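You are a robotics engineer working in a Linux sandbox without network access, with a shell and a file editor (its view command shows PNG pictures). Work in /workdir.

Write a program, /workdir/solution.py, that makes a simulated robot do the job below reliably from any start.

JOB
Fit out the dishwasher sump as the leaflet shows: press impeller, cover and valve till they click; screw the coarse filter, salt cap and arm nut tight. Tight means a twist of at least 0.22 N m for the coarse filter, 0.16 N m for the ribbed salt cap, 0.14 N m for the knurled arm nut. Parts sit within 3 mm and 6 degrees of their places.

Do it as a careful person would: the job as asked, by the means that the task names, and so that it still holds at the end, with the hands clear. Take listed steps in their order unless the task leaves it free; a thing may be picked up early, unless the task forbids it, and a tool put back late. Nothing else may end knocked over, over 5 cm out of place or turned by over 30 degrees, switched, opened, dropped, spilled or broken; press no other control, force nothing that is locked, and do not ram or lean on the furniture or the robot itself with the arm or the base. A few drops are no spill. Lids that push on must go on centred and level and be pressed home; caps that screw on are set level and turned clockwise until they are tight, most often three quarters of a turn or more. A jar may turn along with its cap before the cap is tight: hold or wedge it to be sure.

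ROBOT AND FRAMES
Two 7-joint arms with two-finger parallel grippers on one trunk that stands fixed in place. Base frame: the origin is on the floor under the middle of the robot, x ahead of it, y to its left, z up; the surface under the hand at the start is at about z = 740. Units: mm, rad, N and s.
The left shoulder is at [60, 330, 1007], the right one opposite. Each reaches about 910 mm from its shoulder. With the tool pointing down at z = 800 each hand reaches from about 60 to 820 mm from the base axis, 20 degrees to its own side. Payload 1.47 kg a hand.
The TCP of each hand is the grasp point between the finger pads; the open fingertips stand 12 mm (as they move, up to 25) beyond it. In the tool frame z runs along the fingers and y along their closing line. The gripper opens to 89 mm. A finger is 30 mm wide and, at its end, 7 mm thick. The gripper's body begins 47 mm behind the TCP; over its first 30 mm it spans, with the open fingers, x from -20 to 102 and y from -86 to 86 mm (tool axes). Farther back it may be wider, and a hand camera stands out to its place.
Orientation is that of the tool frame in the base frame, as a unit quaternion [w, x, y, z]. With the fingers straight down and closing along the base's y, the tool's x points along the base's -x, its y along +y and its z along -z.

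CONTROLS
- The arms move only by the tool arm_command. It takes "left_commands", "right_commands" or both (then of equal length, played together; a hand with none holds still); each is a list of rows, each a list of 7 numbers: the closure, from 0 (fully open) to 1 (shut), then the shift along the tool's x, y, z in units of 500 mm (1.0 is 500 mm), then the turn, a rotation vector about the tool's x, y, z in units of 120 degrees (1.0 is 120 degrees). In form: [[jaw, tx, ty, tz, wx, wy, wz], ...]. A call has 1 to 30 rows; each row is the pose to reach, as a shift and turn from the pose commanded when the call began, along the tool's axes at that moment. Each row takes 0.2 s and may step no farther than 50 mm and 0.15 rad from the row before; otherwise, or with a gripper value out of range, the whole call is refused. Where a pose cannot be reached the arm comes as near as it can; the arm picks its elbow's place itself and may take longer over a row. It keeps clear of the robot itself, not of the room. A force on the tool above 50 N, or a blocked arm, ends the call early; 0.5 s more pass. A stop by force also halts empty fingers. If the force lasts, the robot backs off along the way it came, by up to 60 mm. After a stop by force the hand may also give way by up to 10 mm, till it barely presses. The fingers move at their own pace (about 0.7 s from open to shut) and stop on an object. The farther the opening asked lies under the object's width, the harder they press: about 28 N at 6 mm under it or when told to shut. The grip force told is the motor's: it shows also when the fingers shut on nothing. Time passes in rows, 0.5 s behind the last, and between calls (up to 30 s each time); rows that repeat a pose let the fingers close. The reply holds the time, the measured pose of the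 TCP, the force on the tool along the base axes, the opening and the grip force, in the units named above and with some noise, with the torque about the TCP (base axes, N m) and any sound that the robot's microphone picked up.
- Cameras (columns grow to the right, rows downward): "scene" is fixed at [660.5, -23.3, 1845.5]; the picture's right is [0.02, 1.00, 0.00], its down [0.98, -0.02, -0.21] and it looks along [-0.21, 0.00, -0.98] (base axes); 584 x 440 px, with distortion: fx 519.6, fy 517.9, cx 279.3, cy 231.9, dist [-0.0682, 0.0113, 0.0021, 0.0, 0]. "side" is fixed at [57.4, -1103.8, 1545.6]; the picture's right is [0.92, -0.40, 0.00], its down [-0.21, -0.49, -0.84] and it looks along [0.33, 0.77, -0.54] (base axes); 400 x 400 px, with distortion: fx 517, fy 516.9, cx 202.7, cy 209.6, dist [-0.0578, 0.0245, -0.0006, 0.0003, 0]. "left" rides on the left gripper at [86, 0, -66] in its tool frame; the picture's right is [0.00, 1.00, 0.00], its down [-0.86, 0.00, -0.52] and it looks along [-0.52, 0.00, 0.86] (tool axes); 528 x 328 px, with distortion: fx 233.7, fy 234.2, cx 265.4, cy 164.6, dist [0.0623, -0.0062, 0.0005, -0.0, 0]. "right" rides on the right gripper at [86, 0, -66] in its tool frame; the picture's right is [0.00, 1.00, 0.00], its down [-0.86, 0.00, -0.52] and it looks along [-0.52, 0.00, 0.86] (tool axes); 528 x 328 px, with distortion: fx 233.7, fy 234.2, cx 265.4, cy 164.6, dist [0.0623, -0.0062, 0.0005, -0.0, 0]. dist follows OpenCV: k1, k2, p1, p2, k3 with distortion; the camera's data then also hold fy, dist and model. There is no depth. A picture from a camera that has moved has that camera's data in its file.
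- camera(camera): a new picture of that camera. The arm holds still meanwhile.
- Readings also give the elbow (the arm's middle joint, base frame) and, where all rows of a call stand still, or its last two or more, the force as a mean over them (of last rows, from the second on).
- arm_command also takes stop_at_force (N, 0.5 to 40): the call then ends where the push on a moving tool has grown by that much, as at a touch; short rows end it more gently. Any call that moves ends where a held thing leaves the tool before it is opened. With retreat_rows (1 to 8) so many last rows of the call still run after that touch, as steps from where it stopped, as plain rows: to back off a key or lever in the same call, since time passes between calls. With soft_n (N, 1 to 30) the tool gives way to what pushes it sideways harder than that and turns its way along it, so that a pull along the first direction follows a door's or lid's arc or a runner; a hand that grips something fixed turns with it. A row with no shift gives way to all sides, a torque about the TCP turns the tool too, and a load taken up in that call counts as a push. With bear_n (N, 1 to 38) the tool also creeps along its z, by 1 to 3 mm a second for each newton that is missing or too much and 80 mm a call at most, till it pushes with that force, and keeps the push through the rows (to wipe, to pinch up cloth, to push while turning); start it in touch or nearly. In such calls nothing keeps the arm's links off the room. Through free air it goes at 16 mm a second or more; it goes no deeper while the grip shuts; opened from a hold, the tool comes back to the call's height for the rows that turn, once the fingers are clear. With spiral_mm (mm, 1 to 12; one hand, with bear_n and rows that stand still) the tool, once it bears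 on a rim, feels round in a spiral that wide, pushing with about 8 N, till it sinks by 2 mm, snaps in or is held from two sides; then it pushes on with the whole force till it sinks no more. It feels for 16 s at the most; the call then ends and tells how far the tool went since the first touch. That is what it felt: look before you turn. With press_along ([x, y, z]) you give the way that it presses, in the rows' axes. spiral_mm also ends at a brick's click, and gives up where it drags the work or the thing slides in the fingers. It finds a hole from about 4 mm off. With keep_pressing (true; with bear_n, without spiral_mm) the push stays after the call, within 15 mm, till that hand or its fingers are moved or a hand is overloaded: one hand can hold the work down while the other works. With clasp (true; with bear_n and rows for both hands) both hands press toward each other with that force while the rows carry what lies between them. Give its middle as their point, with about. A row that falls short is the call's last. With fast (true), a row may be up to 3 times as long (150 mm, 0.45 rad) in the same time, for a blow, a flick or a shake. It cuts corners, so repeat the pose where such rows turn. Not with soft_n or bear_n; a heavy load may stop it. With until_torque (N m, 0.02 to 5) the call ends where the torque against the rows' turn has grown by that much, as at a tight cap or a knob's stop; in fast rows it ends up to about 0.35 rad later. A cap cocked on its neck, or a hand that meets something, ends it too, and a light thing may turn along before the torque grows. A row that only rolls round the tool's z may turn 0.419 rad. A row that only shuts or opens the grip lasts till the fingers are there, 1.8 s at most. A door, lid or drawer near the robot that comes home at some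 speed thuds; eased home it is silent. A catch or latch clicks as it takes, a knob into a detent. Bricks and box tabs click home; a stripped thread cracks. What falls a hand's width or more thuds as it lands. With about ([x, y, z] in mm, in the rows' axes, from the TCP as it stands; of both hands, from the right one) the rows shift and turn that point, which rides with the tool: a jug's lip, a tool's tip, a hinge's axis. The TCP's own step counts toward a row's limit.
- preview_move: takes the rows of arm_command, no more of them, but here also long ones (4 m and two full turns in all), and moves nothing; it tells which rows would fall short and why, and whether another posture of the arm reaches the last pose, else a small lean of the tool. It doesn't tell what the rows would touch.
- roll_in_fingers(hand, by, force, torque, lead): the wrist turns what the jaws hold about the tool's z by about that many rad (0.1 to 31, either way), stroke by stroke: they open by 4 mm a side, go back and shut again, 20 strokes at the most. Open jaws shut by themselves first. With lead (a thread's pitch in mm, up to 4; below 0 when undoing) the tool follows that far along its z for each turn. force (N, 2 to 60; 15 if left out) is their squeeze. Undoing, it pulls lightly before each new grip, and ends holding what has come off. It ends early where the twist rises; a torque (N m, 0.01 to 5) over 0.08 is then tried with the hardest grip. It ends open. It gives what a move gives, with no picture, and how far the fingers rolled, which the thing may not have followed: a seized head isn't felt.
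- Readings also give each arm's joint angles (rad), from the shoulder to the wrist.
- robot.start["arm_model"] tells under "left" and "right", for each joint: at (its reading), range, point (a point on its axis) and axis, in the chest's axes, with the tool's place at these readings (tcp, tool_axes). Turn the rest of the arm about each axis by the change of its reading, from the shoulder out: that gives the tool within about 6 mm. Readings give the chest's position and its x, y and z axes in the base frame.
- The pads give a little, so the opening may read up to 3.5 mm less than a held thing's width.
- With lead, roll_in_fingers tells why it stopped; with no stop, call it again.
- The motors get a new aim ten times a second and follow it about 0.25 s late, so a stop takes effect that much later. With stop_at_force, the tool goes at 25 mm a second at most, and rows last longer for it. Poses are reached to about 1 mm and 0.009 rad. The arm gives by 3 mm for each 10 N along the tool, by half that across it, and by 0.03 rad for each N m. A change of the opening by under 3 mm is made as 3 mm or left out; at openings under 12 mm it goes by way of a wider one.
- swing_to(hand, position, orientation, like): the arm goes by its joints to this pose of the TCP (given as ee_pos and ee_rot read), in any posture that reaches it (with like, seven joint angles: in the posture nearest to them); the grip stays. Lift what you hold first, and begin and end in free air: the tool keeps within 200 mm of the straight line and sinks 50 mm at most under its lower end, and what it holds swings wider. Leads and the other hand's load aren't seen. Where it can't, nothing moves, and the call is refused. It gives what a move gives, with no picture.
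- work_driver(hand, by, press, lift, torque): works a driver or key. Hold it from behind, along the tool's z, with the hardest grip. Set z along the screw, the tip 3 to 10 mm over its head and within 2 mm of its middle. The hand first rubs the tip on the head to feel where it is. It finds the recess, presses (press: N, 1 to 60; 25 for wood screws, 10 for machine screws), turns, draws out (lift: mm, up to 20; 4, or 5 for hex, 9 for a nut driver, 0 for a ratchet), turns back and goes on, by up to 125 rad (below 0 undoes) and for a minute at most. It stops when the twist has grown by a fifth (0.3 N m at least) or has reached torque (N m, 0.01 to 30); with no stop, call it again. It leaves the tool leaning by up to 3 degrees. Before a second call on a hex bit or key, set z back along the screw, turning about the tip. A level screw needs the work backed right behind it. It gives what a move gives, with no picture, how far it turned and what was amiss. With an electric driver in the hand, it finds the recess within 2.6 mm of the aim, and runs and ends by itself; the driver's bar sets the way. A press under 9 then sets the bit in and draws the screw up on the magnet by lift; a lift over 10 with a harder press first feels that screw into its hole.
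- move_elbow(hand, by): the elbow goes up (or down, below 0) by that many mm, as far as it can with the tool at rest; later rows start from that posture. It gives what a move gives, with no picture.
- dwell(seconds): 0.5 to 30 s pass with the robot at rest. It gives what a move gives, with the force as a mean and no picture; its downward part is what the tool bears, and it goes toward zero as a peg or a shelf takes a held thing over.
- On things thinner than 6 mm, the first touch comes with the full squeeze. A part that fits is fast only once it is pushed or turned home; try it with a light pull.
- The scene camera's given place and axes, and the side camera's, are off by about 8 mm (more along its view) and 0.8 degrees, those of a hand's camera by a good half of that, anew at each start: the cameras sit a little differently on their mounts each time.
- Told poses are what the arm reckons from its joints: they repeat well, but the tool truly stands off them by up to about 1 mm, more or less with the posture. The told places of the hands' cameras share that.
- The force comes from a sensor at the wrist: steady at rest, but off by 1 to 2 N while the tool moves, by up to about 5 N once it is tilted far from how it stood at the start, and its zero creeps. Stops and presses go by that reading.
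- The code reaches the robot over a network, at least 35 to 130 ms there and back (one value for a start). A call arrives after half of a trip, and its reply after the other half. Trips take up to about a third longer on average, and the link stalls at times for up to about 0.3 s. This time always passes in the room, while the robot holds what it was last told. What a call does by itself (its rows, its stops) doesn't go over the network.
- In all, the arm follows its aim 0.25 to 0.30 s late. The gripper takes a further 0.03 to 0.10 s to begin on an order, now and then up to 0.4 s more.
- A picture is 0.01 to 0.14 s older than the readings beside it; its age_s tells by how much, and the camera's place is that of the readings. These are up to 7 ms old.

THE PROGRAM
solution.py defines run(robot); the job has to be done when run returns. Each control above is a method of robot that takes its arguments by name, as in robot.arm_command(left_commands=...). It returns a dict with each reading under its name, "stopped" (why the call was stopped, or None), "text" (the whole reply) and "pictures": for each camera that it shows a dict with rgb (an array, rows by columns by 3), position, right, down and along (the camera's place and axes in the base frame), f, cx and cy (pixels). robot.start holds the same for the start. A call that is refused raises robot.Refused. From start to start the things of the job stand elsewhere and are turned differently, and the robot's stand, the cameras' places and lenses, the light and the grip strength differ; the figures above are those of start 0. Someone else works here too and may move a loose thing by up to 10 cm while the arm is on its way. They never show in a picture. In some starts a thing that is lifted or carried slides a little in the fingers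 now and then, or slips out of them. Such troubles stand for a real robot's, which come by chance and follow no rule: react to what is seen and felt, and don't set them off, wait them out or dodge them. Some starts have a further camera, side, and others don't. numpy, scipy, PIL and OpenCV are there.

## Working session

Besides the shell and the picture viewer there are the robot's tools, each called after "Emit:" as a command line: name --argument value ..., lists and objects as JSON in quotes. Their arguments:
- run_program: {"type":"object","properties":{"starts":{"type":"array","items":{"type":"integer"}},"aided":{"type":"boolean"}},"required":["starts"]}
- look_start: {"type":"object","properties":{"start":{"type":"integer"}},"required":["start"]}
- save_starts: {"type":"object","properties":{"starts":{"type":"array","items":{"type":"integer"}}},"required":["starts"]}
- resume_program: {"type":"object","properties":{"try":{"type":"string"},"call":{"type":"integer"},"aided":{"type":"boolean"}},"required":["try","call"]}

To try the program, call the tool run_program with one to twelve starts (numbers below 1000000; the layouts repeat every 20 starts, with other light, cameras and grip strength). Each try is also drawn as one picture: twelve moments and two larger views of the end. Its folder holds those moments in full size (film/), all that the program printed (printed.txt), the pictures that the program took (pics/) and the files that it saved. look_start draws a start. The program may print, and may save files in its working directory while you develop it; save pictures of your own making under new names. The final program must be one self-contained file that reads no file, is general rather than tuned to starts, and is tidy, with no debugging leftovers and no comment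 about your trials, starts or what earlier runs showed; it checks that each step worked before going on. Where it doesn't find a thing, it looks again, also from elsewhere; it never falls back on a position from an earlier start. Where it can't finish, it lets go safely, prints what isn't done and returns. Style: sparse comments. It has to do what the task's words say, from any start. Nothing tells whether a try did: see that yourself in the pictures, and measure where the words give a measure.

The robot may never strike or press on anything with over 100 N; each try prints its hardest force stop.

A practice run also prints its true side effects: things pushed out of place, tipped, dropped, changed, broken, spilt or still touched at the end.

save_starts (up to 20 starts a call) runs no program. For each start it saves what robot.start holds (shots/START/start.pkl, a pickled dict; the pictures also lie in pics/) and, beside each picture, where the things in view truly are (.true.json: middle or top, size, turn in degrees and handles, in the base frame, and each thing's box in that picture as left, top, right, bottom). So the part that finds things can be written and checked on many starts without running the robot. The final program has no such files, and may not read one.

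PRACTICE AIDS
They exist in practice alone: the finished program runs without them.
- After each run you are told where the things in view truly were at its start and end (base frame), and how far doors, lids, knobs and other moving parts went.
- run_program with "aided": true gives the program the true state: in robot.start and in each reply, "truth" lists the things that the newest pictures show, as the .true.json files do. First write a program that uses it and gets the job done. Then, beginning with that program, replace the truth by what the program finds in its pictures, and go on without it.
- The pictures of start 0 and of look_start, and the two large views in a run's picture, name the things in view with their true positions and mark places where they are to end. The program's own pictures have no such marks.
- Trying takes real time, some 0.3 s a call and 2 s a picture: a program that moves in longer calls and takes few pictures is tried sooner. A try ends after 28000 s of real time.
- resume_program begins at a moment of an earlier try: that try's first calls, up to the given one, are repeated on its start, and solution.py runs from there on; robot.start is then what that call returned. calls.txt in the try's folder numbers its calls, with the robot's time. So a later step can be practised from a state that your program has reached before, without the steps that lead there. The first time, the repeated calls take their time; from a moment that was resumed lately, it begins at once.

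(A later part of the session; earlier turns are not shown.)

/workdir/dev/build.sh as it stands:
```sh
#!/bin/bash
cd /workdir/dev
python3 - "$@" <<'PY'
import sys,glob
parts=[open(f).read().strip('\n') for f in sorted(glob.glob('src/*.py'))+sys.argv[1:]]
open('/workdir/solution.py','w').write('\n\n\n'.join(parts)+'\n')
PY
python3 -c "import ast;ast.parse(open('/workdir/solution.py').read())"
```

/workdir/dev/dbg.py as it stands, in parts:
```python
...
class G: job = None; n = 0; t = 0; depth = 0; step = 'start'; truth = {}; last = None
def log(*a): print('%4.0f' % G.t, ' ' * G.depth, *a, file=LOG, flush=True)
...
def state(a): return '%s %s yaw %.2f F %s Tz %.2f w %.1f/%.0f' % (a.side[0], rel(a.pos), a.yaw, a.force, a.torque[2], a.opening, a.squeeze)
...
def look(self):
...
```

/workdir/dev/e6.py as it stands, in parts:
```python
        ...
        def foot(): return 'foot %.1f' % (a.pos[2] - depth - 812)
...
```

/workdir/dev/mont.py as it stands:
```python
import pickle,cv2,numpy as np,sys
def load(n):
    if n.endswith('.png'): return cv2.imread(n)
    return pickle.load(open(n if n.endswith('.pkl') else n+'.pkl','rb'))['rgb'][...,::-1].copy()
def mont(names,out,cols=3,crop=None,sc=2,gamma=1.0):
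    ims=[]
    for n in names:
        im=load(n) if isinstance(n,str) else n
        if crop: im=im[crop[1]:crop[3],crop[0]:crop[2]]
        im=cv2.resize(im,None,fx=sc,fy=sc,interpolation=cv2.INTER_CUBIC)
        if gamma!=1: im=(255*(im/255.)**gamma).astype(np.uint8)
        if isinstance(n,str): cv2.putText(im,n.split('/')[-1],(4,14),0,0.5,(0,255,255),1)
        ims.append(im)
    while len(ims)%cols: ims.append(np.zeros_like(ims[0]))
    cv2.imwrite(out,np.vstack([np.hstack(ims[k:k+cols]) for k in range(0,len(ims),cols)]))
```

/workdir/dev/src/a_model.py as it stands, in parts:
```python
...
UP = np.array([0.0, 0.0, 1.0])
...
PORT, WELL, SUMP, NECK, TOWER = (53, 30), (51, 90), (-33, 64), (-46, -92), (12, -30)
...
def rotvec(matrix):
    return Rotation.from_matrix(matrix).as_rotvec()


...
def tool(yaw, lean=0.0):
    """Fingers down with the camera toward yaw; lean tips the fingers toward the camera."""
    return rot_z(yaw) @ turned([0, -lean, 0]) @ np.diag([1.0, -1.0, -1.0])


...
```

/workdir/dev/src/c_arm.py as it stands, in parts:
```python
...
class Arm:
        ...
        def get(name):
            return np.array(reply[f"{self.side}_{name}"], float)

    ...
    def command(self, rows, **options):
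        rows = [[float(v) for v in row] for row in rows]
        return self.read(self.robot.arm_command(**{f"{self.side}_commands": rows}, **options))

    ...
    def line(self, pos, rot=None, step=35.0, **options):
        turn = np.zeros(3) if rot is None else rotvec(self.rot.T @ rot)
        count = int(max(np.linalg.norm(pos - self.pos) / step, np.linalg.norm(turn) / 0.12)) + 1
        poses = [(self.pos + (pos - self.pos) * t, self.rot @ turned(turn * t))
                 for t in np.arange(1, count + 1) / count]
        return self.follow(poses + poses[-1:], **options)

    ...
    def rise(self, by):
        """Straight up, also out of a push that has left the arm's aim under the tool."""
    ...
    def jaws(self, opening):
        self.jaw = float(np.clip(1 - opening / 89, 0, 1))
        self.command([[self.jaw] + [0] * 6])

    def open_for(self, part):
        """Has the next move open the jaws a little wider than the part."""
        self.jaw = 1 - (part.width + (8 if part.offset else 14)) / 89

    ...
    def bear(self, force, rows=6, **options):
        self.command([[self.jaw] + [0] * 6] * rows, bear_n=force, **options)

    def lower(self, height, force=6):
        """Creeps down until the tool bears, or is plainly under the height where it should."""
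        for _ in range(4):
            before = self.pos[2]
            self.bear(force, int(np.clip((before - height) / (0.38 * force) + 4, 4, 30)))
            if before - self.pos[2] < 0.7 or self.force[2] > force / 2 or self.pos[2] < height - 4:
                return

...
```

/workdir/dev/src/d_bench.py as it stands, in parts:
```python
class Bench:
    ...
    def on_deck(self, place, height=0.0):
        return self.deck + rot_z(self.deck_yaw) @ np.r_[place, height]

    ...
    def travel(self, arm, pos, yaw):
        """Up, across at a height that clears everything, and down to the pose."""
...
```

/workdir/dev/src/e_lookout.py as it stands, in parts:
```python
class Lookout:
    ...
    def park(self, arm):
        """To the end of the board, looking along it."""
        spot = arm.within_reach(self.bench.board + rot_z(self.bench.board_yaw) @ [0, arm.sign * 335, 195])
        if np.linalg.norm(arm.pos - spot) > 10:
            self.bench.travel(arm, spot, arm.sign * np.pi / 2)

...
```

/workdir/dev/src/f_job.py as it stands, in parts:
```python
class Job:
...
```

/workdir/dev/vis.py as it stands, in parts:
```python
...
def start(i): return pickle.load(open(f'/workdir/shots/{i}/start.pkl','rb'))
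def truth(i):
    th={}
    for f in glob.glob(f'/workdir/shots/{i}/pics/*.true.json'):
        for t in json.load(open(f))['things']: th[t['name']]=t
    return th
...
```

```bash
cd /workdir/runs; for s in 20 22 24; do echo "=== $s"; cut -c1-250 010_start$s/log.txt | head -70; done
```

```text
=== 20
  14   look 001_start
  22   look 002_start
  22  < calibrate r [ -0.4  -6.5 115.4] yaw -1.10 F [ 0.1  0.3 -0.2] Tz 0.00 w 88.7/0  ->  mount [ 3.6 -1.5 -5.2] [ 0.5  0.1 -0.1] deck [538.1 -63.2 812. ] -0.1 true [538. -65.] 0.0
  27  look 003_start
  37   look 004_start
  44   look 005_start
  44  < calibrate l [  0.1  -1.7 115.4] yaw 0.91 F [-0.2  0.3  0.3] Tz 0.00 w 88.7/0  ->  mount [ 1.5  2.6 -0.6] [ 0.3 -0.1 -0.1] deck [538.7 -65.1 812. ] -0.4 true [538. -65.] 0.0
  49  look 006_start
  49  assign ['check valve@[-74.9 370.8 -48.9] 0', 'pump impeller@[ 90.3 369.7 -49.7] 0', 'micro filter@[-76.5 200.  -50.8] 0', 'pump cover@[  4.9 370.3 -50.5] 0', 'seal ring@[ -85.2 -196.7  -50.4] 0', 'flat filter@[ 59.1 245.1 -42. ] -0', 'ribbed sa
  53   look 007_start
  57   < lower r [ -27.3 -159.7  -25.6] yaw -1.61 F [-2.1 -0.1  5.1] Tz -0.03 w 0.0/22 786.26  ->  
  60  < touch_board r [ -27.3 -159.8   -0.1] yaw -1.61 F [ 0.1  0.5 -0.4] Tz -0.01 w 0.0/19  ->  bias 0.1
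  66   look 008_start
  70   < lower l [-27.4 163.9 -25. ] yaw 1.10 F [-1.6  0.   5.7] Tz 0.02 w 0.0/22 786.26  ->  
  72  < touch_board l [-26.8 163.5  -0.8] yaw 1.10 F [ 0.  -0.3  0.3] Tz 0.00 w 0.0/23  ->  bias 0.7
  72  > install seal ring@[ -85.2 -196.7  -50.4] 0
  79    look 009_seal_ring TRUE [ -85.7 -199.9  -50. ] 0.0 tilt 0
  79      fit seen [ -85.  -197.7  -50. ] score 0.83 (0.92 0.83 0.83) tilt 0.0 yaw 0.0
  79      fit seen [ -85.  -197.7  -50. ] score 0.83 (0.92 0.83 0.83) tilt 0.0 yaw 0.0
  79   < locate r [ -85.2 -197.6   23.1] yaw -1.66 F [ 0.3  0.2 -0.3] Tz 0.00 w 20.1/0 seal ring@[ -85.  -197.7  -50. ] 0  ->  
  96   < grip r [ -63.1 -199.9  -24.5] yaw -1.67 F [ 0.2  0.4 -0.2] Tz -0.01 w 10.8/28 seal ring@[ -85.  -197.7  -50. ] 0 -1.66  ->  
  99     look 010_seal_ring TRUE [-47.7 -91.9  39. ] -7.0 tilt 0
  99       fit seen [-47.1 -90.   39.1] score 0.57 (0.70 0.57 0.81) tilt 3.8 yaw 172.0
  99       fit seen [-47.2 -89.2  39.3] score 0.78 (0.69 0.78 0.70) tilt 0.0 yaw 172.0
  99     < follow_housing    -> True deck [538.5 -63.4 812. ] -0.1 true [538. -65.] 0.0
  99    < line_up r [-24.6 -96.1  64.6] yaw -1.71 F [-0.2  0.  -0.3] Tz -0.01 w 10.8/28  -> 0.00 hold [-1.  23.4 25.5]
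 107     ! r [-22.8 -96.4  43.2] yaw -1.72 F [-0.2  0.5 -0.4] Tz -0.01 w 10.8/28 ['stopped in row 4 (right hand): the force on the tool passed its limit at 50 N (the readings are from after the stop); the commanded pose is now the measured one']
 109     ! r [-24.  -96.7  43.5] yaw -1.72 F [0.  0.6 0.7] Tz -0.01 w 10.8/28 ['stopped in row 4 (right hand): the force on the tool passed its limit at 50 N (the readings are from after the stop); the commanded pose is now the measured one']
 109    < lower r [-24.  -96.7  43.5] yaw -1.72 F [0.  0.6 0.7] Tz -0.01 w 10.8/28 853.86 5  ->  
 109   < insert r [-24.  -96.7  43.5] yaw -1.72 F [0.  0.6 0.7] Tz -0.01 w 10.8/28 seal ring@[-46.1 -92.    0. ] -188  ->  
 110     ! r [-23.5 -96.5  43.4] yaw -1.72 F [-0.1  0.1  1.1] Tz 0.00 w 10.8/28 ['stopped in row 1 (right hand): the force on the tool passed its limit at 50 N (the readings are from after the stop); the commanded pose is now the measured one']
 111    < release r [-23.6 -96.4  43.3] yaw -1.72 F [0.1 0.2 0.2] Tz -0.01 w 22.0/0  ->  
 113    look 011_seal_ring TRUE [-45.5 -93.6   0. ] -7.0 tilt 0
 113    < follow_housing   -> True deck [538.7 -63.5 812. ] -0.1 true [538. -65.] 0.0
 113    < in_place  seal ring@[-46.1 -91.9   0. ] -188 0  -> seen [-45.1 -91.3  -0.1] score 0.51 (0.35 0.72 0.77) tilt 0.9 yaw -0.1 
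 113   < lay r [-47.2 -91.5  73.7] yaw -1.71 F [ 0.2  0.6 -0.2] Tz -0.01 w 22.0/0 seal ring@[-46.1 -91.9   0. ] -188  ->  
 113  < install seal ring@[-46.1 -91.9   0. ] -188  ->  
 116  UNDONE ['check valve', 'pump impeller', 'micro filter', 'pump cover', 'flat filter', 'ribbed salt cap', 'coarse filter', 'bearing ring', 'short spray arm', 'thrust washer', 'knurled arm nut']
=== 22
   8   look 001_start
  15   look 002_start
  15  < calibrate r [ -3.6   3.2 116. ] yaw -1.08 F [-0.1  0.1 -0.3] Tz -0.01 w 88.8/0  ->  mount [ 0.5  4.8 -1.5] [-0.3  0.3  0.2] deck [636.9 -15.2 812. ] 0.2 true [638. -15.] 0.0
  20  look 003_start
  30   look 004_start
  37   look 005_start
  37  < calibrate l [  1.3   1.  115.1] yaw 1.06 F [-0.1 -0.2  0.2] Tz 0.00 w 88.8/0  ->  mount [ 1.  -3.1  0.9] [-0.2 -0.2 -0.2] deck [638.2 -14.  812. ] 0.0 true [638. -15.] 0.0
  42  look 006_start
  42  assign ['check valve@[-74.4 370.5 -46.2] 0', 'pump impeller@[ 89.2 370.  -49.4] 0', 'micro filter@[-75.4 199.4 -50.4] 0', 'pump cover@[  4.6 369.8 -49.9] 0', 'seal ring@[ -87.  -199.4  -50.5] 0', 'flat filter@[ 59.4 245.2 -42.2] -0', 'ribbed sa
  46   look 007_start
  50   < lower r [ -36.5 -163.4  -26.4] yaw -1.56 F [-3.4  0.2  6.4] Tz -0.02 w 0.0/22 786.26  ->  
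  52  < touch_board r [ -36.7 -163.2   -0.7] yaw -1.55 F [-0.4  0.2 -0.1] Tz 0.01 w 0.0/23  ->  bias -0.7
  58   look 008_start
  63   < lower l [-24.8 161.  -25.7] yaw 1.78 F [-2.7 -0.4  5.8] Tz 0.03 w 0.0/22 786.26  ->  
  65  < touch_board l [-25.2 160.5  -0.3] yaw 1.77 F [-0.1  0.  -0.3] Tz 0.00 w 0.0/23  ->  bias 0.0
  65  > install seal ring@[ -87.  -199.4  -50.5] 0
  71    look 009_seal_ring TRUE [ -85.2 -201.   -50. ] 0.0 tilt 0
  71      fit seen [ -86.  -200.3  -50. ] score 0.84 (0.88 0.84 0.77) tilt 0.0 yaw 0.0
  71      fit seen [ -86.  -200.3  -50. ] score 0.81 (0.88 0.81 0.77) tilt 0.0 yaw 0.0
  71   < locate r [ -87.4 -198.8   23.4] yaw -1.60 F [-0.3  0.2 -0.2] Tz 0.00 w 20.0/0 seal ring@[ -86.  -200.3  -50. ] 0  ->  
  75    ! r [ -63.9 -201.2  -20.3] yaw -1.60 F [-0.4  0.4  0.6] Tz 0.00 w 20.0/0 ["stopped in row 2 (right hand): the force on the tool changed by as much as was asked; the commanded pose now lies on the row's line, as far along as the tool got"]
  76   X grip Trouble('the fingers met something at the seal ring')
  76  X install Trouble('the fingers met something at the seal ring')
  76  > let_go
  76  < let_go  ->  
  76  > install seal ring@[ -86.  -200.3  -50. ] 0
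  76   > hunt seal ring@[ -86.  -200.3  -50. ] 0 [ 552.2 -214.2  762. ]
  80    look 010_seal_ring TRUE [ -76.2 -172.   -50. ] 0.0 tilt 0
  80    assign ['seal ring@[ -78.  -171.2  -51.1] 0'] left []
  80   < hunt seal ring@[ -78.  -171.2  -51.1] 0 [ 552.2 -214.2  762. ]  ->  
  82    look 011_seal_ring TRUE [ -76.2 -172.   -50. ] 0.0 tilt 0
  82      fit seen [ -77.4 -171.9  -50. ] score 0.87 (0.92 0.87 0.72) tilt 0.0 yaw 0.0
  82      fit seen [ -77.4 -171.9  -50. ] score 0.87 (0.92 0.87 0.72) tilt 0.0 yaw 0.0
  82   < locate r [ -78.1 -171.2   26.6] yaw -1.29 F [-0.3  0.4  0. ] Tz 0.01 w 19.6/0 seal ring@[ -77.4 -171.9  -50. ] 0  ->  
  93   < grip r [ -56.2 -165.8  -22.2] yaw -1.30 F [-0.8  0.3  1.4] Tz -0.02 w 10.4/28 seal ring@[ -77.4 -171.9  -50. ] 0 -1.29  ->  
  97     look 012_seal_ring TRUE [-54.2 -75.   21. ] -33.0 tilt 26
  97       fit seen [-46.4 -93.5  42.4] score 0.04 (0.62 0.09 0.04) tilt 3.9 yaw -156.9
  97       fit seen [-46.5 -91.8  40.5] score 0.00 (0.60 0.00 0.00) tilt 0.0 yaw -157.0
  97     < follow_housing    -> True deck [636.7 -15.  812. ] 0.2 true [638. -15.] 0.0
  97    < line_up r [-24.3 -81.6  68. ] yaw -1.17 F [-0.4  0.2 -0.2] Tz 0.00 w 5.2/27  -> 0.00 hold [-0.  22.2 27.8]
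  97   X insert Trouble('the seal ring has slipped out')
  97  X install Trouble('the seal ring has slipped out')
  97  > let_go
  99   < release r [-24.2 -81.7  66.9] yaw -1.17 F [-0.4 -0.3  0.2] Tz 0.01 w 22.0/0  ->  
  99  < let_go  ->  
  99  > install seal ring@[ -75.9 -170.8  -50. ] 0
  99   > hunt seal ring@[ -75.9 -170.8  -50. ] 0 [612.5 -96.7 878.9]
 102    look 013_seal_ring TRUE [-49.7 -69.   -5. ] -36.0 tilt 26
 102    < follow_housing   -> True deck [636.8 -15.  812. ] 0.2 true [638. -15.] 0.0
 102    < in_place  seal ring 0  -> seen [-46.3 -91.2   0.2] score 0.08 (0.38 0.26 0.04) tilt 0.7 yaw 0.2 
 102    assign [] left ['seal ring']
 108    look 014_seal_ring TRUE [-49.8 -69.   -5. ] -36.0 tilt 26
 108    < follow_housing   -> True deck [636.6 -15.2 812. ] 0.2 true [638. -15.] 0.0
 108    < in_place  seal ring 0  -> seen [-44.8 -93.1   0.4] score 0.06 (0.39 0.16 0.06) tilt 0.3 yaw 0.2 
 108    assign [] left ['seal ring']
 112    look 015_seal_ring TRUE [-49.6 -68.8  -5. ] -36.0 tilt 26
 112    < follow_housing   -> True deck [636.5 -15.2 812. ] 0.3 true [638. -15.] 0.0
 112    < in_place  seal ring 0  -> seen [-47.8 -92.9  -1.4] score 0.10 (0.39 0.25 0.07) tilt 1.5 yaw 0.3 
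 112    assign [] left ['seal ring']
 116    look 016_seal_ring TRUE [-49.5 -68.8  -5. ] -36.0 tilt 26
 116    assign [] left ['seal ring']
 123    look 017_seal_ring TRUE [-49.5 -68.8  -5. ] -36.0 tilt 26
 123    assign [] left ['seal ring']
 131    look 018_seal_ring TRUE [-49.5 -68.8  -5. ] -36.0 tilt 26
 131    < follow_housing   -> True deck [636.8 -15.1 812. ] 0.2 true [638. -15.] 0.0
 131    < in_place  seal ring 0  -> seen [-45.  -92.4   0.5] score 0.09 (0.39 0.22 0.07) tilt 0.4 yaw 0.2 
 131    assign [] left ['seal ring']
 138    look 019_seal_ring TRUE [-49.8 -68.9  -5. ] -36.0 tilt 26
 138    < follow_housing   -> True deck [637.  -15.1 812. ] 0.2 true [638. -15.] 0.0
 138    < in_place  seal ring 0  -> seen [-47.  -93.1   2.1] score 0.06 (0.39 0.23 0.02) tilt 1.3 yaw 0.2 
=== 24
  15   look 001_start
  22   look 002_start
  22  < calibrate r [ -1.4   8.1 114.8] yaw -1.23 F [0.  0.  0.1] Tz 0.00 w 88.7/0  ->  mount [-1.3  5.2  3.5] [-0.3 -0.1  0. ] deck [ 638.5 -114.3  812. ] 0.1 true [ 638. -115.] 0.0
  27  look 003_start
  37   look 004_start
  44   look 005_start
  44  < calibrate l [-27.1  18.6 115.3] yaw 0.94 F [ 0.  -0.2 -0.3] Tz 0.00 w 88.7/0  ->  mount [-5.4  2.2  0.4] [-0.  -0.6 -0.1] deck [ 637.3 -115.1  812. ] -0.1 true [ 638. -115.] 0.0
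  48  look 006_start
  48  assign ['check valve@[-74.4 370.7 -46.7] 0', 'pump impeller@[ 90.1 370.  -49. ] 0', 'micro filter@[-75.4 200.3 -49.5] 0', 'pump cover@[  5.  369.9 -50.3] 0', 'seal ring@[ -84.2 -197.8  -50.7] 0', 'flat filter@[ 59.7 245.  -42. ] -0', 'ribbed sa
  52   look 007_start
  56   < lower r [ -25.9 -238.5  -25.6] yaw -1.61 F [-2.6  0.9  6.4] Tz 0.04 w 0.0/22 786.26  ->  
  58  < touch_board r [ -26.1 -238.8   -0. ] yaw -1.61 F [-0.3  0.  -0.3] Tz 0.00 w 0.0/23  ->  bias 0.1
  66   look 008_start
  71   < lower l [-25.8 169.2 -25.8] yaw -0.21 F [-2.6  1.2  5.7] Tz -0.02 w 0.0/22 786.26  ->  
  73  < touch_board l [-25.6 169.3  -0.8] yaw -0.21 F [ 0.1 -0.2  0.1] Tz -0.02 w 0.0/23  ->  bias -0.1
  73  > install seal ring@[ -84.2 -197.8  -50.7] 0
  81    look 009_seal_ring TRUE [ -84.3 -199.9  -50. ] 0.0 tilt 0
  81      fit seen [ -83.7 -198.9  -50. ] score 0.88 (0.86 0.88 0.77) tilt 0.0 yaw 0.0
  81      fit seen [ -83.7 -198.9  -50. ] score 0.87 (0.86 0.87 0.77) tilt 0.0 yaw 0.0
  81   < locate r [ -83.9 -197.5   23.8] yaw -1.54 F [-0.3  0.2  0.2] Tz 0.01 w 19.9/0 seal ring@[ -83.7 -198.9  -50. ] 0  ->  
  91   < grip r [ -61.6 -197.8  -23.7] yaw -1.55 F [-0.3  0.3  0.2] Tz 0.00 w 10.8/28 seal ring@[ -83.7 -198.9  -50. ] 0 -1.54  ->  
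  95     look 010_seal_ring TRUE [-47.3 -90.9  40. ] -4.0 tilt 0
  95       fit seen [-46.6 -90.9  40.4] score 0.62 (0.65 0.62 0.69) tilt 3.2 yaw 178.4
  95       fit seen [-46.9 -90.   40.5] score 0.78 (0.67 0.78 0.74) tilt 0.0 yaw 178.4
  95     < follow_housing    -> True deck [ 638.3 -114.2  812. ] 0.2 true [ 638. -115.] 0.0
  95    < line_up r [-25.5 -92.1  66.4] yaw -1.60 F [-0.2  0.   0. ] Tz 0.00 w 10.8/28  -> -0.00 hold [-1.1 23.3 26.3]
 103     ! r [-22.3 -94.5  44.4] yaw -1.60 F [0.7 0.  0.5] Tz 0.00 w 10.8/28 ['stopped in row 6 (right hand): the force on the tool passed its limit at 50 N (the readings are from after the stop); the commanded pose is now the measured one']
 104     ! r [-21.2 -94.7  43.5] yaw -1.60 F [ 0.2 -0.2  1.5] Tz 0.00 w 10.8/28 ['stopped in row 4 (right hand): the force on the tool passed its limit at 50 N (the readings are from after the stop); the commanded pose is now the measured one']
 105     ! r [-21.7 -95.   43.5] yaw -1.60 F [-0.2 -0.2  0. ] Tz 0.00 w 10.8/27 ['stopped in row 1 (right hand): the force on the tool passed its limit at 50 N (the readings are from after the stop); the commanded pose is now the measured one']
 105    < lower r [-21.7 -95.   43.5] yaw -1.60 F [-0.2 -0.2  0. ] Tz 0.00 w 10.8/27 854.66 5  ->  
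 105   < insert r [-21.7 -95.   43.5] yaw -1.60 F [-0.2 -0.2  0. ] Tz 0.00 w 10.8/27 seal ring@[-45.7 -92.2   0. ] -182  ->  
 107    < release r [-21.4 -94.8  43.3] yaw -1.60 F [ 0.   0.6 -0.2] Tz 0.00 w 22.0/0  ->  
 110    look 011_seal_ring TRUE [-44.3 -94.8  -5. ] -8.0 tilt 27
 110    < follow_housing   -> True deck [ 638.3 -114.1  812. ] 0.2 true [ 638. -115.] 0.0
 110    < in_place  seal ring@[-45.7 -92.2   0. ] -182 0  -> seen [-44.7 -91.3   3.2] score 0.44 (0.35 0.62 0.85) tilt 1.4 yaw 0.2 
 113    look 012_seal_ring TRUE [-44.3 -94.9  -5. ] -8.0 tilt 27
 113    < follow_housing   -> True deck [ 638.2 -114.3  812. ] 0.2 true [ 638. -115.] 0.0
 113    < in_place  seal ring@[-45.7 -92.2   0. ] -182 0  -> seen [-45.6 -92.3   1.2] score 0.31 (0.36 0.42 0.95) tilt 0.6 yaw 0.2 
 113   X lay Trouble('the seal ring does not sit right')
 113  X install Trouble('the seal ring does not sit right')
 113  > let_go
 113  < let_go  ->  
 113  > install seal ring@[-45.7 -92.2   0. ] -182
 113   > hunt seal ring@[-45.7 -92.2   0. ] -182 [ 592.5 -206.5  812. ]
 115    look 013_seal_ring TRUE [-44.2 -94.7  -5. ] -8.0 tilt 27
 115    < follow_housing   -> True deck [ 638.1 -114.3  812. ] 0.1 true [ 638. -115.] 0.0
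 115    < in_place  seal ring 0  -> seen [-45.6 -92.3   4.3] score 0.58 (0.40 0.73 0.95) tilt 1.7 yaw 0.1 
 115    assign ['seal ring@[-50.9 -84.9  -1.8] 0'] left []
 115   < hunt seal ring@[-50.9 -84.9  -1.8] 0 [ 592.5 -206.5  812. ]  ->  
 119    look 014_seal_ring TRUE [-44.1 -94.7  -5. ] -8.0 tilt 27
 119   X locate Trouble('the seal ring is not where it was')
 119  X install Trouble('the seal ring is not where it was')
 119  > let_go
 119  < let_go  ->  
 119  > install seal ring@[-50.9 -84.9  -1.8] 0
 119   > hunt seal ring@[-50.9 -84.9  -1.8] 0 [ 587.2 -199.1  810.2]
 124    look 015_seal_ring TRUE [-44.1 -94.7  -5. ] -8.0 tilt 27
 124    < follow_housing   -> True deck [ 638.5 -114.3  812. ] 0.1 true [ 638. -115.] 0.0
 124    < in_place  seal ring 0  -> seen [-45.5 -92.4   4.3] score 0.57 (0.40 0.72 0.96) tilt 1.7 yaw 0.1 
 124    assign ['seal ring@[-50.4 -85.2  -3.2] 0'] left []
 124   < hunt seal ring@[-50.4 -85.2  -3.2] 0 [ 587.2 -199.1  810.2]  ->  
 127    look 016_seal_ring TRUE [-44.5 -94.7  -5. ] -8.0 tilt 27
 127   X locate Trouble('the seal ring is not where it was')
 127  X install Trouble('the seal ring is not where it was')
 127  > let_go
 127  < let_go  ->  
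 127  > install seal ring@[-50.4 -85.2  -3.2] 0
 127   > hunt seal ring@[-50.4 -85.2  -3.2] 0 [ 588.  -199.5  808.8]
 131    look 017_seal_ring TRUE [-44.5 -94.7  -5. ] -8.0 tilt 27
 131    < follow_housing   -> True deck [ 638.3 -114.2  812. ] 0.1 true [ 638. -115.] 0.0
```

```bash
cd /workdir/dev && python3 -c "
from mont import mont
d='/workdir/runs/010_start'
mont([d+'20/010_seal_ring',d+'20/011_seal_ring',d+'22/012_seal_ring',d+'22/013_seal_ring',d+'24/011_seal_ring',d+'24/012_seal_ring'],'/tmp/b04.png',3,crop=(140,60,420,300),sc=2)
"; sed -n 38,72p ../runs/010_start20/calls.txt | cut -c1-230
```

```text
38 76.2 s arm_command
39 78.6 s arm_command
40 78.7 s camera
41 81.5 s arm_command
42 82.5 s arm_command
43 83.5 s arm_command
44 84.5 s arm_command
45 85.5 s arm_command
46 86.5 s arm_command
47 87.4 s arm_command
48 88.6 s arm_command
49 89.6 s arm_command
50 90.6 s arm_command
51 91.6 s arm_command
52 92.6 s arm_command
53 93.6 s arm_command
54 94.6 s arm_command
55 95.6 s arm_command
56 97.4 s arm_command
57 99.4 s arm_command
58 99.5 s camera
59 100.9 s arm_command
60 101.9 s arm_command
61 102.9 s arm_command
62 103.9 s arm_command
63 104.9 s arm_command
64 105.9 s arm_command
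65 107.2 s arm_command
66 109.3 s arm_command
67 109.8 s arm_command
68 110.8 s arm_command
69 111.8 s arm_command
70 113.2 s arm_command
71 113.3 s camera
72 116.5 s arm_command
```

View /tmp/b04.png

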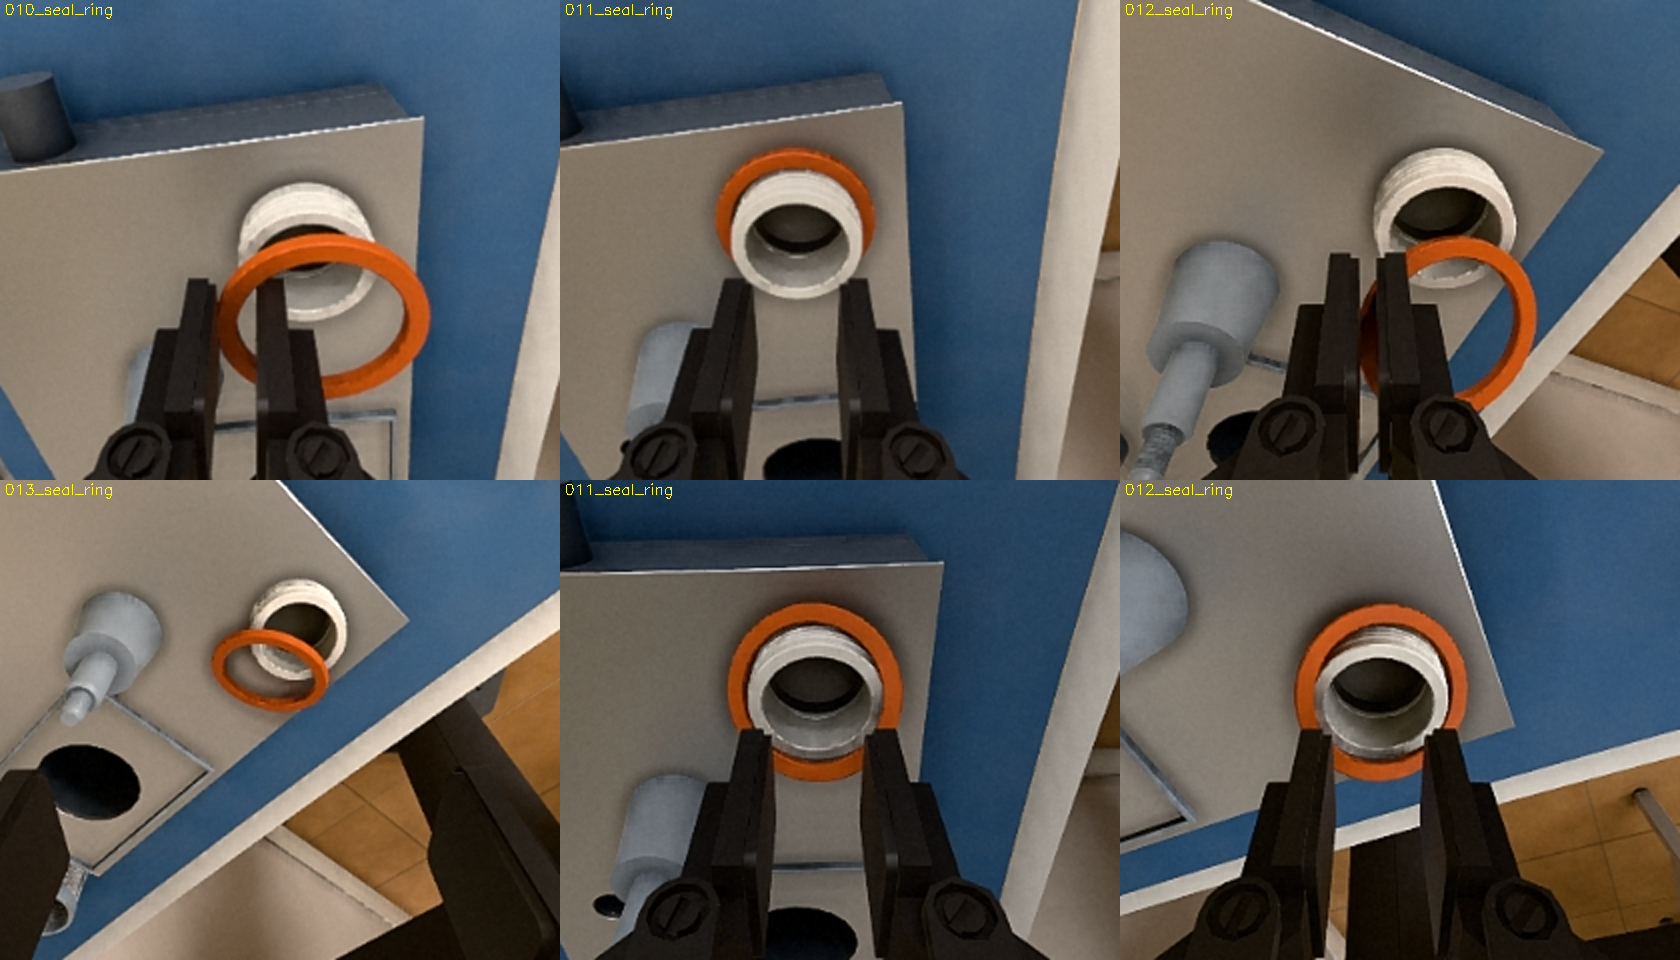

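```bash
cd /workdir/dev
cat > quick.py <<'EOF'
def quick(robot, side='right'):
    G.job = job = Job(robot); b = job.bench
    T = {t['name']: t for t in robot.start['truth']}
    b.deck = np.array(T['sump housing']['centre']) + [0, 11, -11.]; b.board = b.deck - 50 * UP
    relp = [(-75,370),(90,370),(-75,200),(5,370),(-85,-200),(60,245),(-85,-290),(-75,290),(0,-200),(0,-375),(0,-280),(75,-240)]
    for p, r in zip(b.parts, relp):
        p.foot = b.board + np.r_[r, p.stand]; p.yaw = np.pi / 2 * (p.name == 'short spray arm')
    return job, b, {p.name.split()[0]: p for p in b.parts}
def true(a, part):
    G.step = part.name; a.look(); t = G.truth.get(part.name)
    return t
EOF
cat > /tmp/x1.py <<'EOF'
def run(robot):
    np.set_printoptions(precision=2)
    job, b, P = quick(robot); L, R = job.arms; a = R; p = P['seal']
    job.lookout.park(L)
    yaw = -np.pi / 2; rot = tool(yaw)
    a.open_for(p); pos = p.foot - rot @ [0, p.offset, p.depth]
    b.travel(a, pos + 25 * UP, yaw); goal = pos + 25 * UP
    def miss(tag): log(tag, a.pos - goal, 1000 * rotvec(a.rot @ rot.T))
    miss('arrive')
    for k in range(3): a.command([[a.jaw] + [0] * 6]); miss('zero')
    for k in range(5): a.line(goal, rot); miss('line')
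    for k in range(5): a.line(goal); miss('line-norot')
    for d in (.3, .3, .3, -.3, -.3, -.3, 1, -1, 3, -3):
        a.command([[a.jaw, d / 500, 0, 0, 0, 0, 0]] * 2); miss('toolx %.1f' % d)
    for d in (.3, .3, -.3, -.3, 1, -1):
        a.command([[a.jaw, 0, 0, d / 500, 0, 0, 0]] * 2); miss('toolz %.1f' % d)
    for k in range(3): a.command([[a.jaw] + [0] * 6] * 6); miss('zero6')
    t = true(a, p); p.foot[:2] = t['centre'][:2]; pos = p.foot - rot @ [0, p.offset, p.depth]
    # fingers alone on the neck
    a.jaws(10.8); neck = b.on_deck(NECK, 18 - p.grip) - rot @ [0, p.offset, p.depth]
    b.travel(a, neck + 6 * UP, yaw); a.lower(neck[2], 5); a.bear(1, 3); a.rise(15)
    a.open_for(p); b.travel(a, pos + 12 * UP, yaw); t = true(a, p); p.foot[:2] = t['centre'][:2]; pos = p.foot - rot @ [0, p.offset, p.depth]
    a.line(pos + 8 * UP, rot); a.lower(pos[2] - 1.6, 3); a.bear(1, 3); log('touch', state(a)); a.jaws(0); log('grip', state(a))
    a.load = p; a.hold = np.array([0, p.offset, a.pos[2] - b.floor]); neck = b.on_deck(NECK, 18) - rot @ a.hold
    b.travel(a, neck + 8 * UP + [-4, 0, 0], yaw); true(a, p)
    a.lower(neck[2], 5); a.bear(1, 3); true(a, p); a.rise(8)
    a.line(neck + 6 * UP, rot); a.line(neck + 3 * UP, rot)
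    for k in range(8):
        a.command([[a.jaw, 0, 0, .7 / 500, 0, 0, 0]] * 2); log('step', state(a))
        if a.force[2] > 5: break
    true(a, p); a.jaws(20); log('open', state(a)); a.rise(30); true(a, p)
EOF
./build.sh dbg.py quick.py /tmp/x1.py
```

```text
(no output)
```

Emit:
run_program --starts '[1,7]' --aided true

```text
start 1: the program ran to its end; ended at 94 s after 73 calls; force stops 0; side effects: none; picture: runs/011_start1/film.png
truly, at the start (base frame, mm): micro filter middle [513.0, 185.0, 785.0], turned -90.0 degrees; flat filter middle [648.0, 230.0, 781.0], turned -90.0 degrees; seal ring middle [503.0, -215.0, 764.0], turned -90.0 degrees; bearing ring middle [588.0, -215.0, 765.0], turned -90.0 degrees; short spray arm middle [588.0, -390.0, 769.0], turned 0.0 degrees; thrust washer middle [588.0, -295.0, 764.0], turned -90.0 degrees; pump impeller middle [678.0, 355.0, 774.0], turned -90.0 degrees; pump cover middle [593.0, 355.0, 773.0], turned -90.0 degrees; check valve middle [513.0, 355.0, 776.0], turned -90.0 degrees; coarse filter middle [513.0, 275.0, 790.0], turned -90.0 degrees; ribbed salt cap middle [503.0, -305.0, 771.0], turned -90.0 degrees; knurled arm nut middle [663.0, -255.0, 771.0], turned -90.0 degrees; sump housing middle [588.0, -26.0, 823.0], turned -90.0 degrees; sump kit board middle [588.0, -15.0, 755.0], turned -90.0 degrees
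truly, at the end (base frame, mm): micro filter middle [513.0, 185.0, 785.0], turned -90.0 degrees; flat filter middle [648.0, 230.0, 781.0], turned -90.0 degrees; seal ring middle [542.0, -108.0, 826.0], turned -86.0 degrees; bearing ring middle [588.0, -215.0, 765.0], turned -90.0 degrees; short spray arm middle [588.0, -390.0, 769.0], turned 0.0 degrees; thrust washer middle [588.0, -295.0, 764.0], turned -90.0 degrees; pump impeller middle [678.0, 355.0, 774.0], turned -90.0 degrees; pump cover middle [593.0, 355.0, 773.0], turned -90.0 degrees; check valve middle [513.0, 355.0, 776.0], turned -90.0 degrees; coarse filter middle [513.0, 275.0, 790.0], turned -90.0 degrees; ribbed salt cap middle [503.0, -305.0, 771.0], turned -90.0 degrees; knurled arm nut middle [663.0, -255.0, 771.0], turned -90.0 degrees; sump housing middle [588.0, -26.0, 823.0], turned -90.0 degrees; sump kit board middle [588.0, -15.0, 755.0], turned -90.0 degrees; sump leaflet middle [937.0, -53.0, 873.0], turned -95.0 degrees

start 7: the program ran to its end; ended at 94 s after 73 calls; force stops 0; side effects: none; picture: runs/011_start7/film.png
truly, at the start (base frame, mm): micro filter middle [513.0, 185.0, 785.0], turned -90.0 degrees; flat filter middle [648.0, 230.0, 781.0], turned -90.0 degrees; seal ring middle [503.0, -215.0, 764.0], turned -90.0 degrees; bearing ring middle [588.0, -215.0, 765.0], turned -90.0 degrees; short spray arm middle [588.0, -390.0, 769.0], turned 0.0 degrees; thrust washer middle [588.0, -295.0, 764.0], turned -90.0 degrees; pump impeller middle [678.0, 355.0, 774.0], turned -90.0 degrees; pump cover middle [593.0, 355.0, 773.0], turned -90.0 degrees; check valve middle [513.0, 355.0, 776.0], turned -90.0 degrees; coarse filter middle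 [513.0, 275.0, 790.0], turned -90.0 degrees; ribbed salt cap middle [503.0, -305.0, 771.0], turned -90.0 degrees; knurled arm nut middle [663.0, -255.0, 771.0], turned -90.0 degrees; sump housing middle [588.0, -26.0, 823.0], turned -90.0 degrees; sump kit board middle [588.0, -15.0, 755.0], turned -90.0 degrees
truly, at the end (base frame, mm): micro filter middle [513.0, 185.0, 785.0], turned -90.0 degrees; flat filter middle [648.0, 230.0, 781.0], turned -90.0 degrees; seal ring middle [543.0, -107.0, 814.0], turned -90.0 degrees; bearing ring middle [588.0, -215.0, 765.0], turned -90.0 degrees; short spray arm middle [588.0, -390.0, 769.0], turned 0.0 degrees; thrust washer middle [588.0, -295.0, 764.0], turned -90.0 degrees; pump impeller middle [678.0, 355.0, 774.0], turned -90.0 degrees; pump cover middle [593.0, 355.0, 773.0], turned -90.0 degrees; check valve middle [513.0, 355.0, 776.0], turned -90.0 degrees; coarse filter middle [513.0, 275.0, 790.0], turned -90.0 degrees; ribbed salt cap middle [503.0, -305.0, 771.0], turned -90.0 degrees; knurled arm nut middle [663.0, -255.0, 771.0], turned -90.0 degrees; sump housing middle [588.0, -26.0, 823.0], turned -90.0 degrees; sump kit board middle [588.0, -15.0, 755.0], turned -90.0 degrees; sump leaflet middle [920.0, -5.0, 873.0], turned -99.0 degrees
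```

```bash
cd /workdir/runs; for s in 1 7; do echo "=== $s"; cut -c1-210 011_start$s/log.txt; done
```

```text
=== 1
  20  arrive [-0.6  -0.1   0.09] [-1.41  1.41 -0.  ]
  21  zero [-0.3  -0.3   0.29] [-1.41  1.41 -0.  ]
  22  zero [-0.3  -0.3   0.29] [-1.41  1.41 -0.  ]
  22  zero [-0.3  -0.3   0.29] [-1.41  1.41 -0.  ]
  23  line [ 0.3   0.7  -0.01] [-1.41  1.41 -0.  ]
  24  line [-0.4  -0.2   0.19] [ 5.66 -2.83 -0.  ]
  25  line [-0.3  -0.1  -0.81] [-1.41  1.41 -0.  ]
  26  line [ 1.1  -0.4   0.19] [-1.41  1.41 -0.  ]
  27  line [-0.4  -0.3  -0.01] [-1.41  1.41 -0.  ]
  28  line-norot [0.2  0.7  0.09] [-1.41  1.41 -0.  ]
  29  line-norot [-0.5   0.    0.09] [-1.41  1.41 -0.  ]
  30  line-norot [-0.5   0.1   0.09] [-1.41  1.41 -0.  ]
  31  line-norot [ 0.8  -0.1  -0.01] [-1.41  1.41 -0.  ]
  32  line-norot [-0.5  -0.2  -0.01] [-1.41  1.41 -0.  ]
  33  toolx 0.3 [-0.5  -0.3  -0.01] [-1.41  1.41 -0.  ]
  34  toolx 0.3 [ 0.6  -1.    0.19] [-1.41  1.41 -0.  ]
  35  toolx 0.3 [ 0.6  -0.9   0.19] [-1.41  1.41 -0.  ]
  36  toolx -0.3 [ 0.6  -0.9   0.19] [-1.41  1.41 -0.  ]
  37  toolx -0.3 [ 0.6  -0.9   0.19] [-1.41  1.41 -0.  ]
  38  toolx -0.3 [-0.5  -0.2   0.29] [-1.41  1.41 -0.  ]
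  39  toolx 1.0 [ 0.4  -0.9  -0.01] [-1.41  1.41 -0.  ]
  40  toolx -1.0 [-0.4  -0.2  -0.01] [-1.41  1.41 -0.  ]
  41  toolx 3.0 [-0.4  -3.1   0.19] [-1.41  1.41 -0.  ]
  42  toolx -3.0 [-0.2   0.    0.19] [-1.41  1.41 -0.  ]
  43  toolz 0.3 [ 0.    0.   -0.81] [-1.41  1.41 -0.  ]
  44  toolz 0.3 [ 0.    0.   -0.81] [-1.41  1.41 -0.  ]
  45  toolz -0.3 [ 0.    0.   -0.81] [-1.41  1.41 -0.  ]
  46  toolz -0.3 [ 0.    0.   -0.81] [-1.41  1.41 -0.  ]
  48  toolz 1.0 [ 0.    0.   -0.81] [-1.41  1.41 -0.  ]
  48  toolz -1.0 [ 0.    0.   -0.81] [-1.41  1.41 -0.  ]
  50  zero6 [ 0.    0.   -0.81] [-1.41  1.41 -0.  ]
  52  zero6 [ 0.    0.   -0.81] [-1.41  1.41 -0.  ]
  54  zero6 [ 0.    0.   -0.81] [-1.41  1.41 -0.  ]
  54  look 001_seal_ring TRUE [ -85. -200.  -50.] 0.0 tilt 0
  60  < lower r [-23.2 -91.9  43.4] yaw -1.57 F [-0.6  0.1  4.9] Tz 0.00 w 10.4/0 854.91 5  ->  
  65  look 002_seal_ring TRUE [ -85. -200.  -50.] 0.0 tilt 0
  69  < lower r [ -62.2 -199.8  -24.4] yaw -1.57 F [-0.3 -0.4  2.7] Tz 0.00 w 19.6/0 786.91 3  ->  
  70  touch r [ -62.2 -199.8  -24.4] yaw -1.57 F [0.3 0.  0.3] Tz 0.00 w 19.6/0
  71  grip r [ -62.3 -199.8  -24.5] yaw -1.57 F [0.4 0.  0. ] Tz 0.00 w 10.9/28
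  75  look 003_seal_ring TRUE [-51. -93.  26.] 2.0 tilt 0
  77  < lower r [-28.3 -92.1  43.4] yaw -1.57 F [-2.3 -0.9  5.3] Tz 0.00 w 10.9/28 855.50 5  ->  
  78  look 004_seal_ring TRUE [-51. -93.  18.] 2.0 tilt 0
  82  step r [-24.4 -92.4  45.7] yaw -1.57 F [0.4 0.2 0. ] Tz 0.01 w 10.9/28
  84  step r [-24.4 -92.5  44.7] yaw -1.57 F [ 0.4  0.1 -0.1] Tz 0.01 w 10.9/28
  84  step r [-24.3 -92.5  44.8] yaw -1.57 F [0.5 0.1 0. ] Tz 0.01 w 10.9/28
  86  step r [-24.5 -92.2  43.6] yaw -1.57 F [ 0.4  0.  -0.1] Tz 0.01 w 10.9/28
  87  step r [-24.2 -92.1  43.5] yaw -1.57 F [0.8 0.1 1.4] Tz 0.01 w 10.9/28
  88  step r [-24.2 -92.1  43.5] yaw -1.57 F [ 0.5 -0.1  2.5] Tz 0.01 w 10.9/28
  89  step r [-24.2 -92.1  43.5] yaw -1.57 F [-0.6 -0.7  4.3] Tz 0.02 w 10.9/28
  90  step r [-24.1 -92.   43.5] yaw -1.57 F [-0.2 -0.6  4.3] Tz 0.02 w 10.9/28
  90  look 005_seal_ring TRUE [-46. -93.  18.] 2.0 tilt 0
  91  open r [-24.3 -92.2  43.6] yaw -1.57 F [ 0.6 -0.2  0.6] Tz 0.02 w 20.1/0
  93  look 006_seal_ring TRUE [-46. -93.   1.] 4.0 tilt 18
=== 7
  20  arrive [-0.4   0.3  -0.01] [-5.66  2.83 -2.83]
  21  zero [-0.4   0.2   0.19] [-5.66  2.83 -2.83]
  22  zero [-0.4   0.2   0.09] [-5.66  2.83 -2.83]
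  22  zero [-0.4   0.2   0.09] [-5.66  2.83 -2.83]
  23  line [ 0.4  -0.5   0.39] [ 1.41 -4.24 -2.83]
  24  line [-0.6   0.1  -0.61] [7.07 4.24 8.49]
  25  line [ 0.2  -0.4   0.59] [ 1.41 -4.24 -2.83]
  26  line [ 0.4   0.8  -0.61] [-5.66  2.83 -0.  ]
  27  line [ 0.3  -0.6   0.39] [-5.66  2.83 -2.83]
  28  line-norot [-0.3  -0.4   0.19] [ 1.41 -4.24 -2.83]
  29  line-norot [0.3  0.3  0.39] [ 1.41 -4.24 -2.83]
  30  line-norot [-0.4  -0.2  -0.81] [ 1.41 -4.24 -2.83]
  31  line-norot [0.4  0.4  0.29] [ 1.41 -4.24 -2.83]
  32  line-norot [-0.5  -0.2   0.39] [ 1.41 -4.24 -2.83]
  33  toolx 0.3 [-0.5  -0.2   0.39] [ 1.41 -4.24 -2.83]
  34  toolx 0.3 [-0.5  -0.2   0.39] [ 1.41 -4.24 -2.83]
  35  toolx 0.3 [-0.5  -0.2   0.39] [ 1.41 -4.24 -2.83]
  36  toolx -0.3 [-0.5  -0.2   0.39] [ 1.41 -4.24 -2.83]
  37  toolx -0.3 [-0.5  -0.2   0.39] [ 1.41 -4.24 -2.83]
  38  toolx -0.3 [-0.5  -0.2   0.39] [ 1.41 -4.24 -2.83]
  39  toolx 1.0 [-0.5  -0.2   0.39] [ 1.41 -4.24 -2.83]
  40  toolx -1.0 [-0.5  -0.2   0.39] [ 1.41 -4.24 -2.83]
  41  toolx 3.0 [-0.4  -3.2   0.19] [ 1.41 -4.24 -2.83]
  42  toolx -3.0 [-0.2  -0.3   0.19] [ 1.41 -4.24 -2.83]
  43  toolz 0.3 [-0.4  -0.2  -0.71] [ 1.41 -4.24 -2.83]
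  44  toolz 0.3 [-0.3  -0.2  -0.61] [ 1.41 -4.24 -2.83]
  45  toolz -0.3 [-0.3  -0.2  -0.61] [ 1.41 -4.24 -2.83]
  46  toolz -0.3 [-0.2  -0.4   0.19] [ 1.41 -4.24 -2.83]
  47  toolz 1.0 [-0.3  -0.3  -0.61] [ 1.41 -4.24 -2.83]
  48  toolz -1.0 [-0.2  -0.3  -0.61] [ 1.41 -4.24 -2.83]
  50  zero6 [-0.2  -0.3  -0.61] [ 1.41 -4.24 -2.83]
  52  zero6 [-0.2  -0.3  -0.61] [ 1.41 -4.24 -2.83]
  54  zero6 [-0.2  -0.3  -0.61] [ 1.41 -4.24 -2.83]
  54  look 001_seal_ring TRUE [ -85. -200.  -50.] 0.0 tilt 0
  60  < lower r [-23.3 -91.7  42.9] yaw -1.57 F [-0.4 -0.1  4.5] Tz 0.00 w 10.9/1 854.91 5  ->  
  66  look 002_seal_ring TRUE [ -85. -200.  -50.] 0.0 tilt 0
  70  < lower r [ -62.1 -199.4  -25.1] yaw -1.57 F [-0.9 -0.1  3.8] Tz 0.01 w 19.9/0 786.91 3  ->  
  71  touch r [ -62.2 -199.4  -25.1] yaw -1.57 F [ 0.4 -0.1  0.4] Tz 0.00 w 19.9/0
  72  grip r [ -62.2 -199.4  -25.2] yaw -1.57 F [0.1 0.2 0. ] Tz 0.00 w 10.9/28
  76  look 003_seal_ring TRUE [-50. -92.  26.] 0.0 tilt 0
  78  < lower r [-28.  -91.7  43. ] yaw -1.57 F [-2.  -1.2  5.7] Tz 0.00 w 10.9/28 854.80 5  ->  
  80  look 004_seal_ring TRUE [-50. -92.  18.] 0.0 tilt 1
  84  step r [-23.7 -91.9  44.4] yaw -1.57 F [ 0.1 -0.1  0.1] Tz 0.01 w 10.9/28
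  85  step r [-23.7 -91.9  44.5] yaw -1.57 F [ 0.3  0.4 -0.1] Tz 0.00 w 10.9/27
  86  step r [-23.7 -92.2  43.7] yaw -1.57 F [ 0.2 -0.1  0.1] Tz 0.01 w 10.9/27
  87  step r [-23.7 -91.9  42.9] yaw -1.57 F [ 0.3 -0.2  0.4] Tz 0.01 w 10.9/28
  88  step r [-23.7 -91.9  42.9] yaw -1.57 F [ 0.5 -0.1  0.5] Tz 0.00 w 10.9/27
  89  step r [-23.7 -91.9  42.9] yaw -1.57 F [-0.1 -0.6  2.6] Tz 0.02 w 10.9/28
  90  step r [-23.6 -91.9  42.8] yaw -1.57 F [-0.9 -1.2  4.4] Tz 0.03 w 10.9/28
  91  step r [-23.6 -91.9  42.8] yaw -1.57 F [-1.4 -1.5  6.2] Tz 0.03 w 10.9/28
  91  look 005_seal_ring TRUE [-46. -92.  18.] 0.0 tilt 1
  92  open r [-23.7 -92.   42.9] yaw -1.57 F [ 0.4 -0.3  0.5] Tz 0.01 w 19.9/0
  94  look 006_seal_ring TRUE [-45. -92.   0.] 0.0 tilt 0
```

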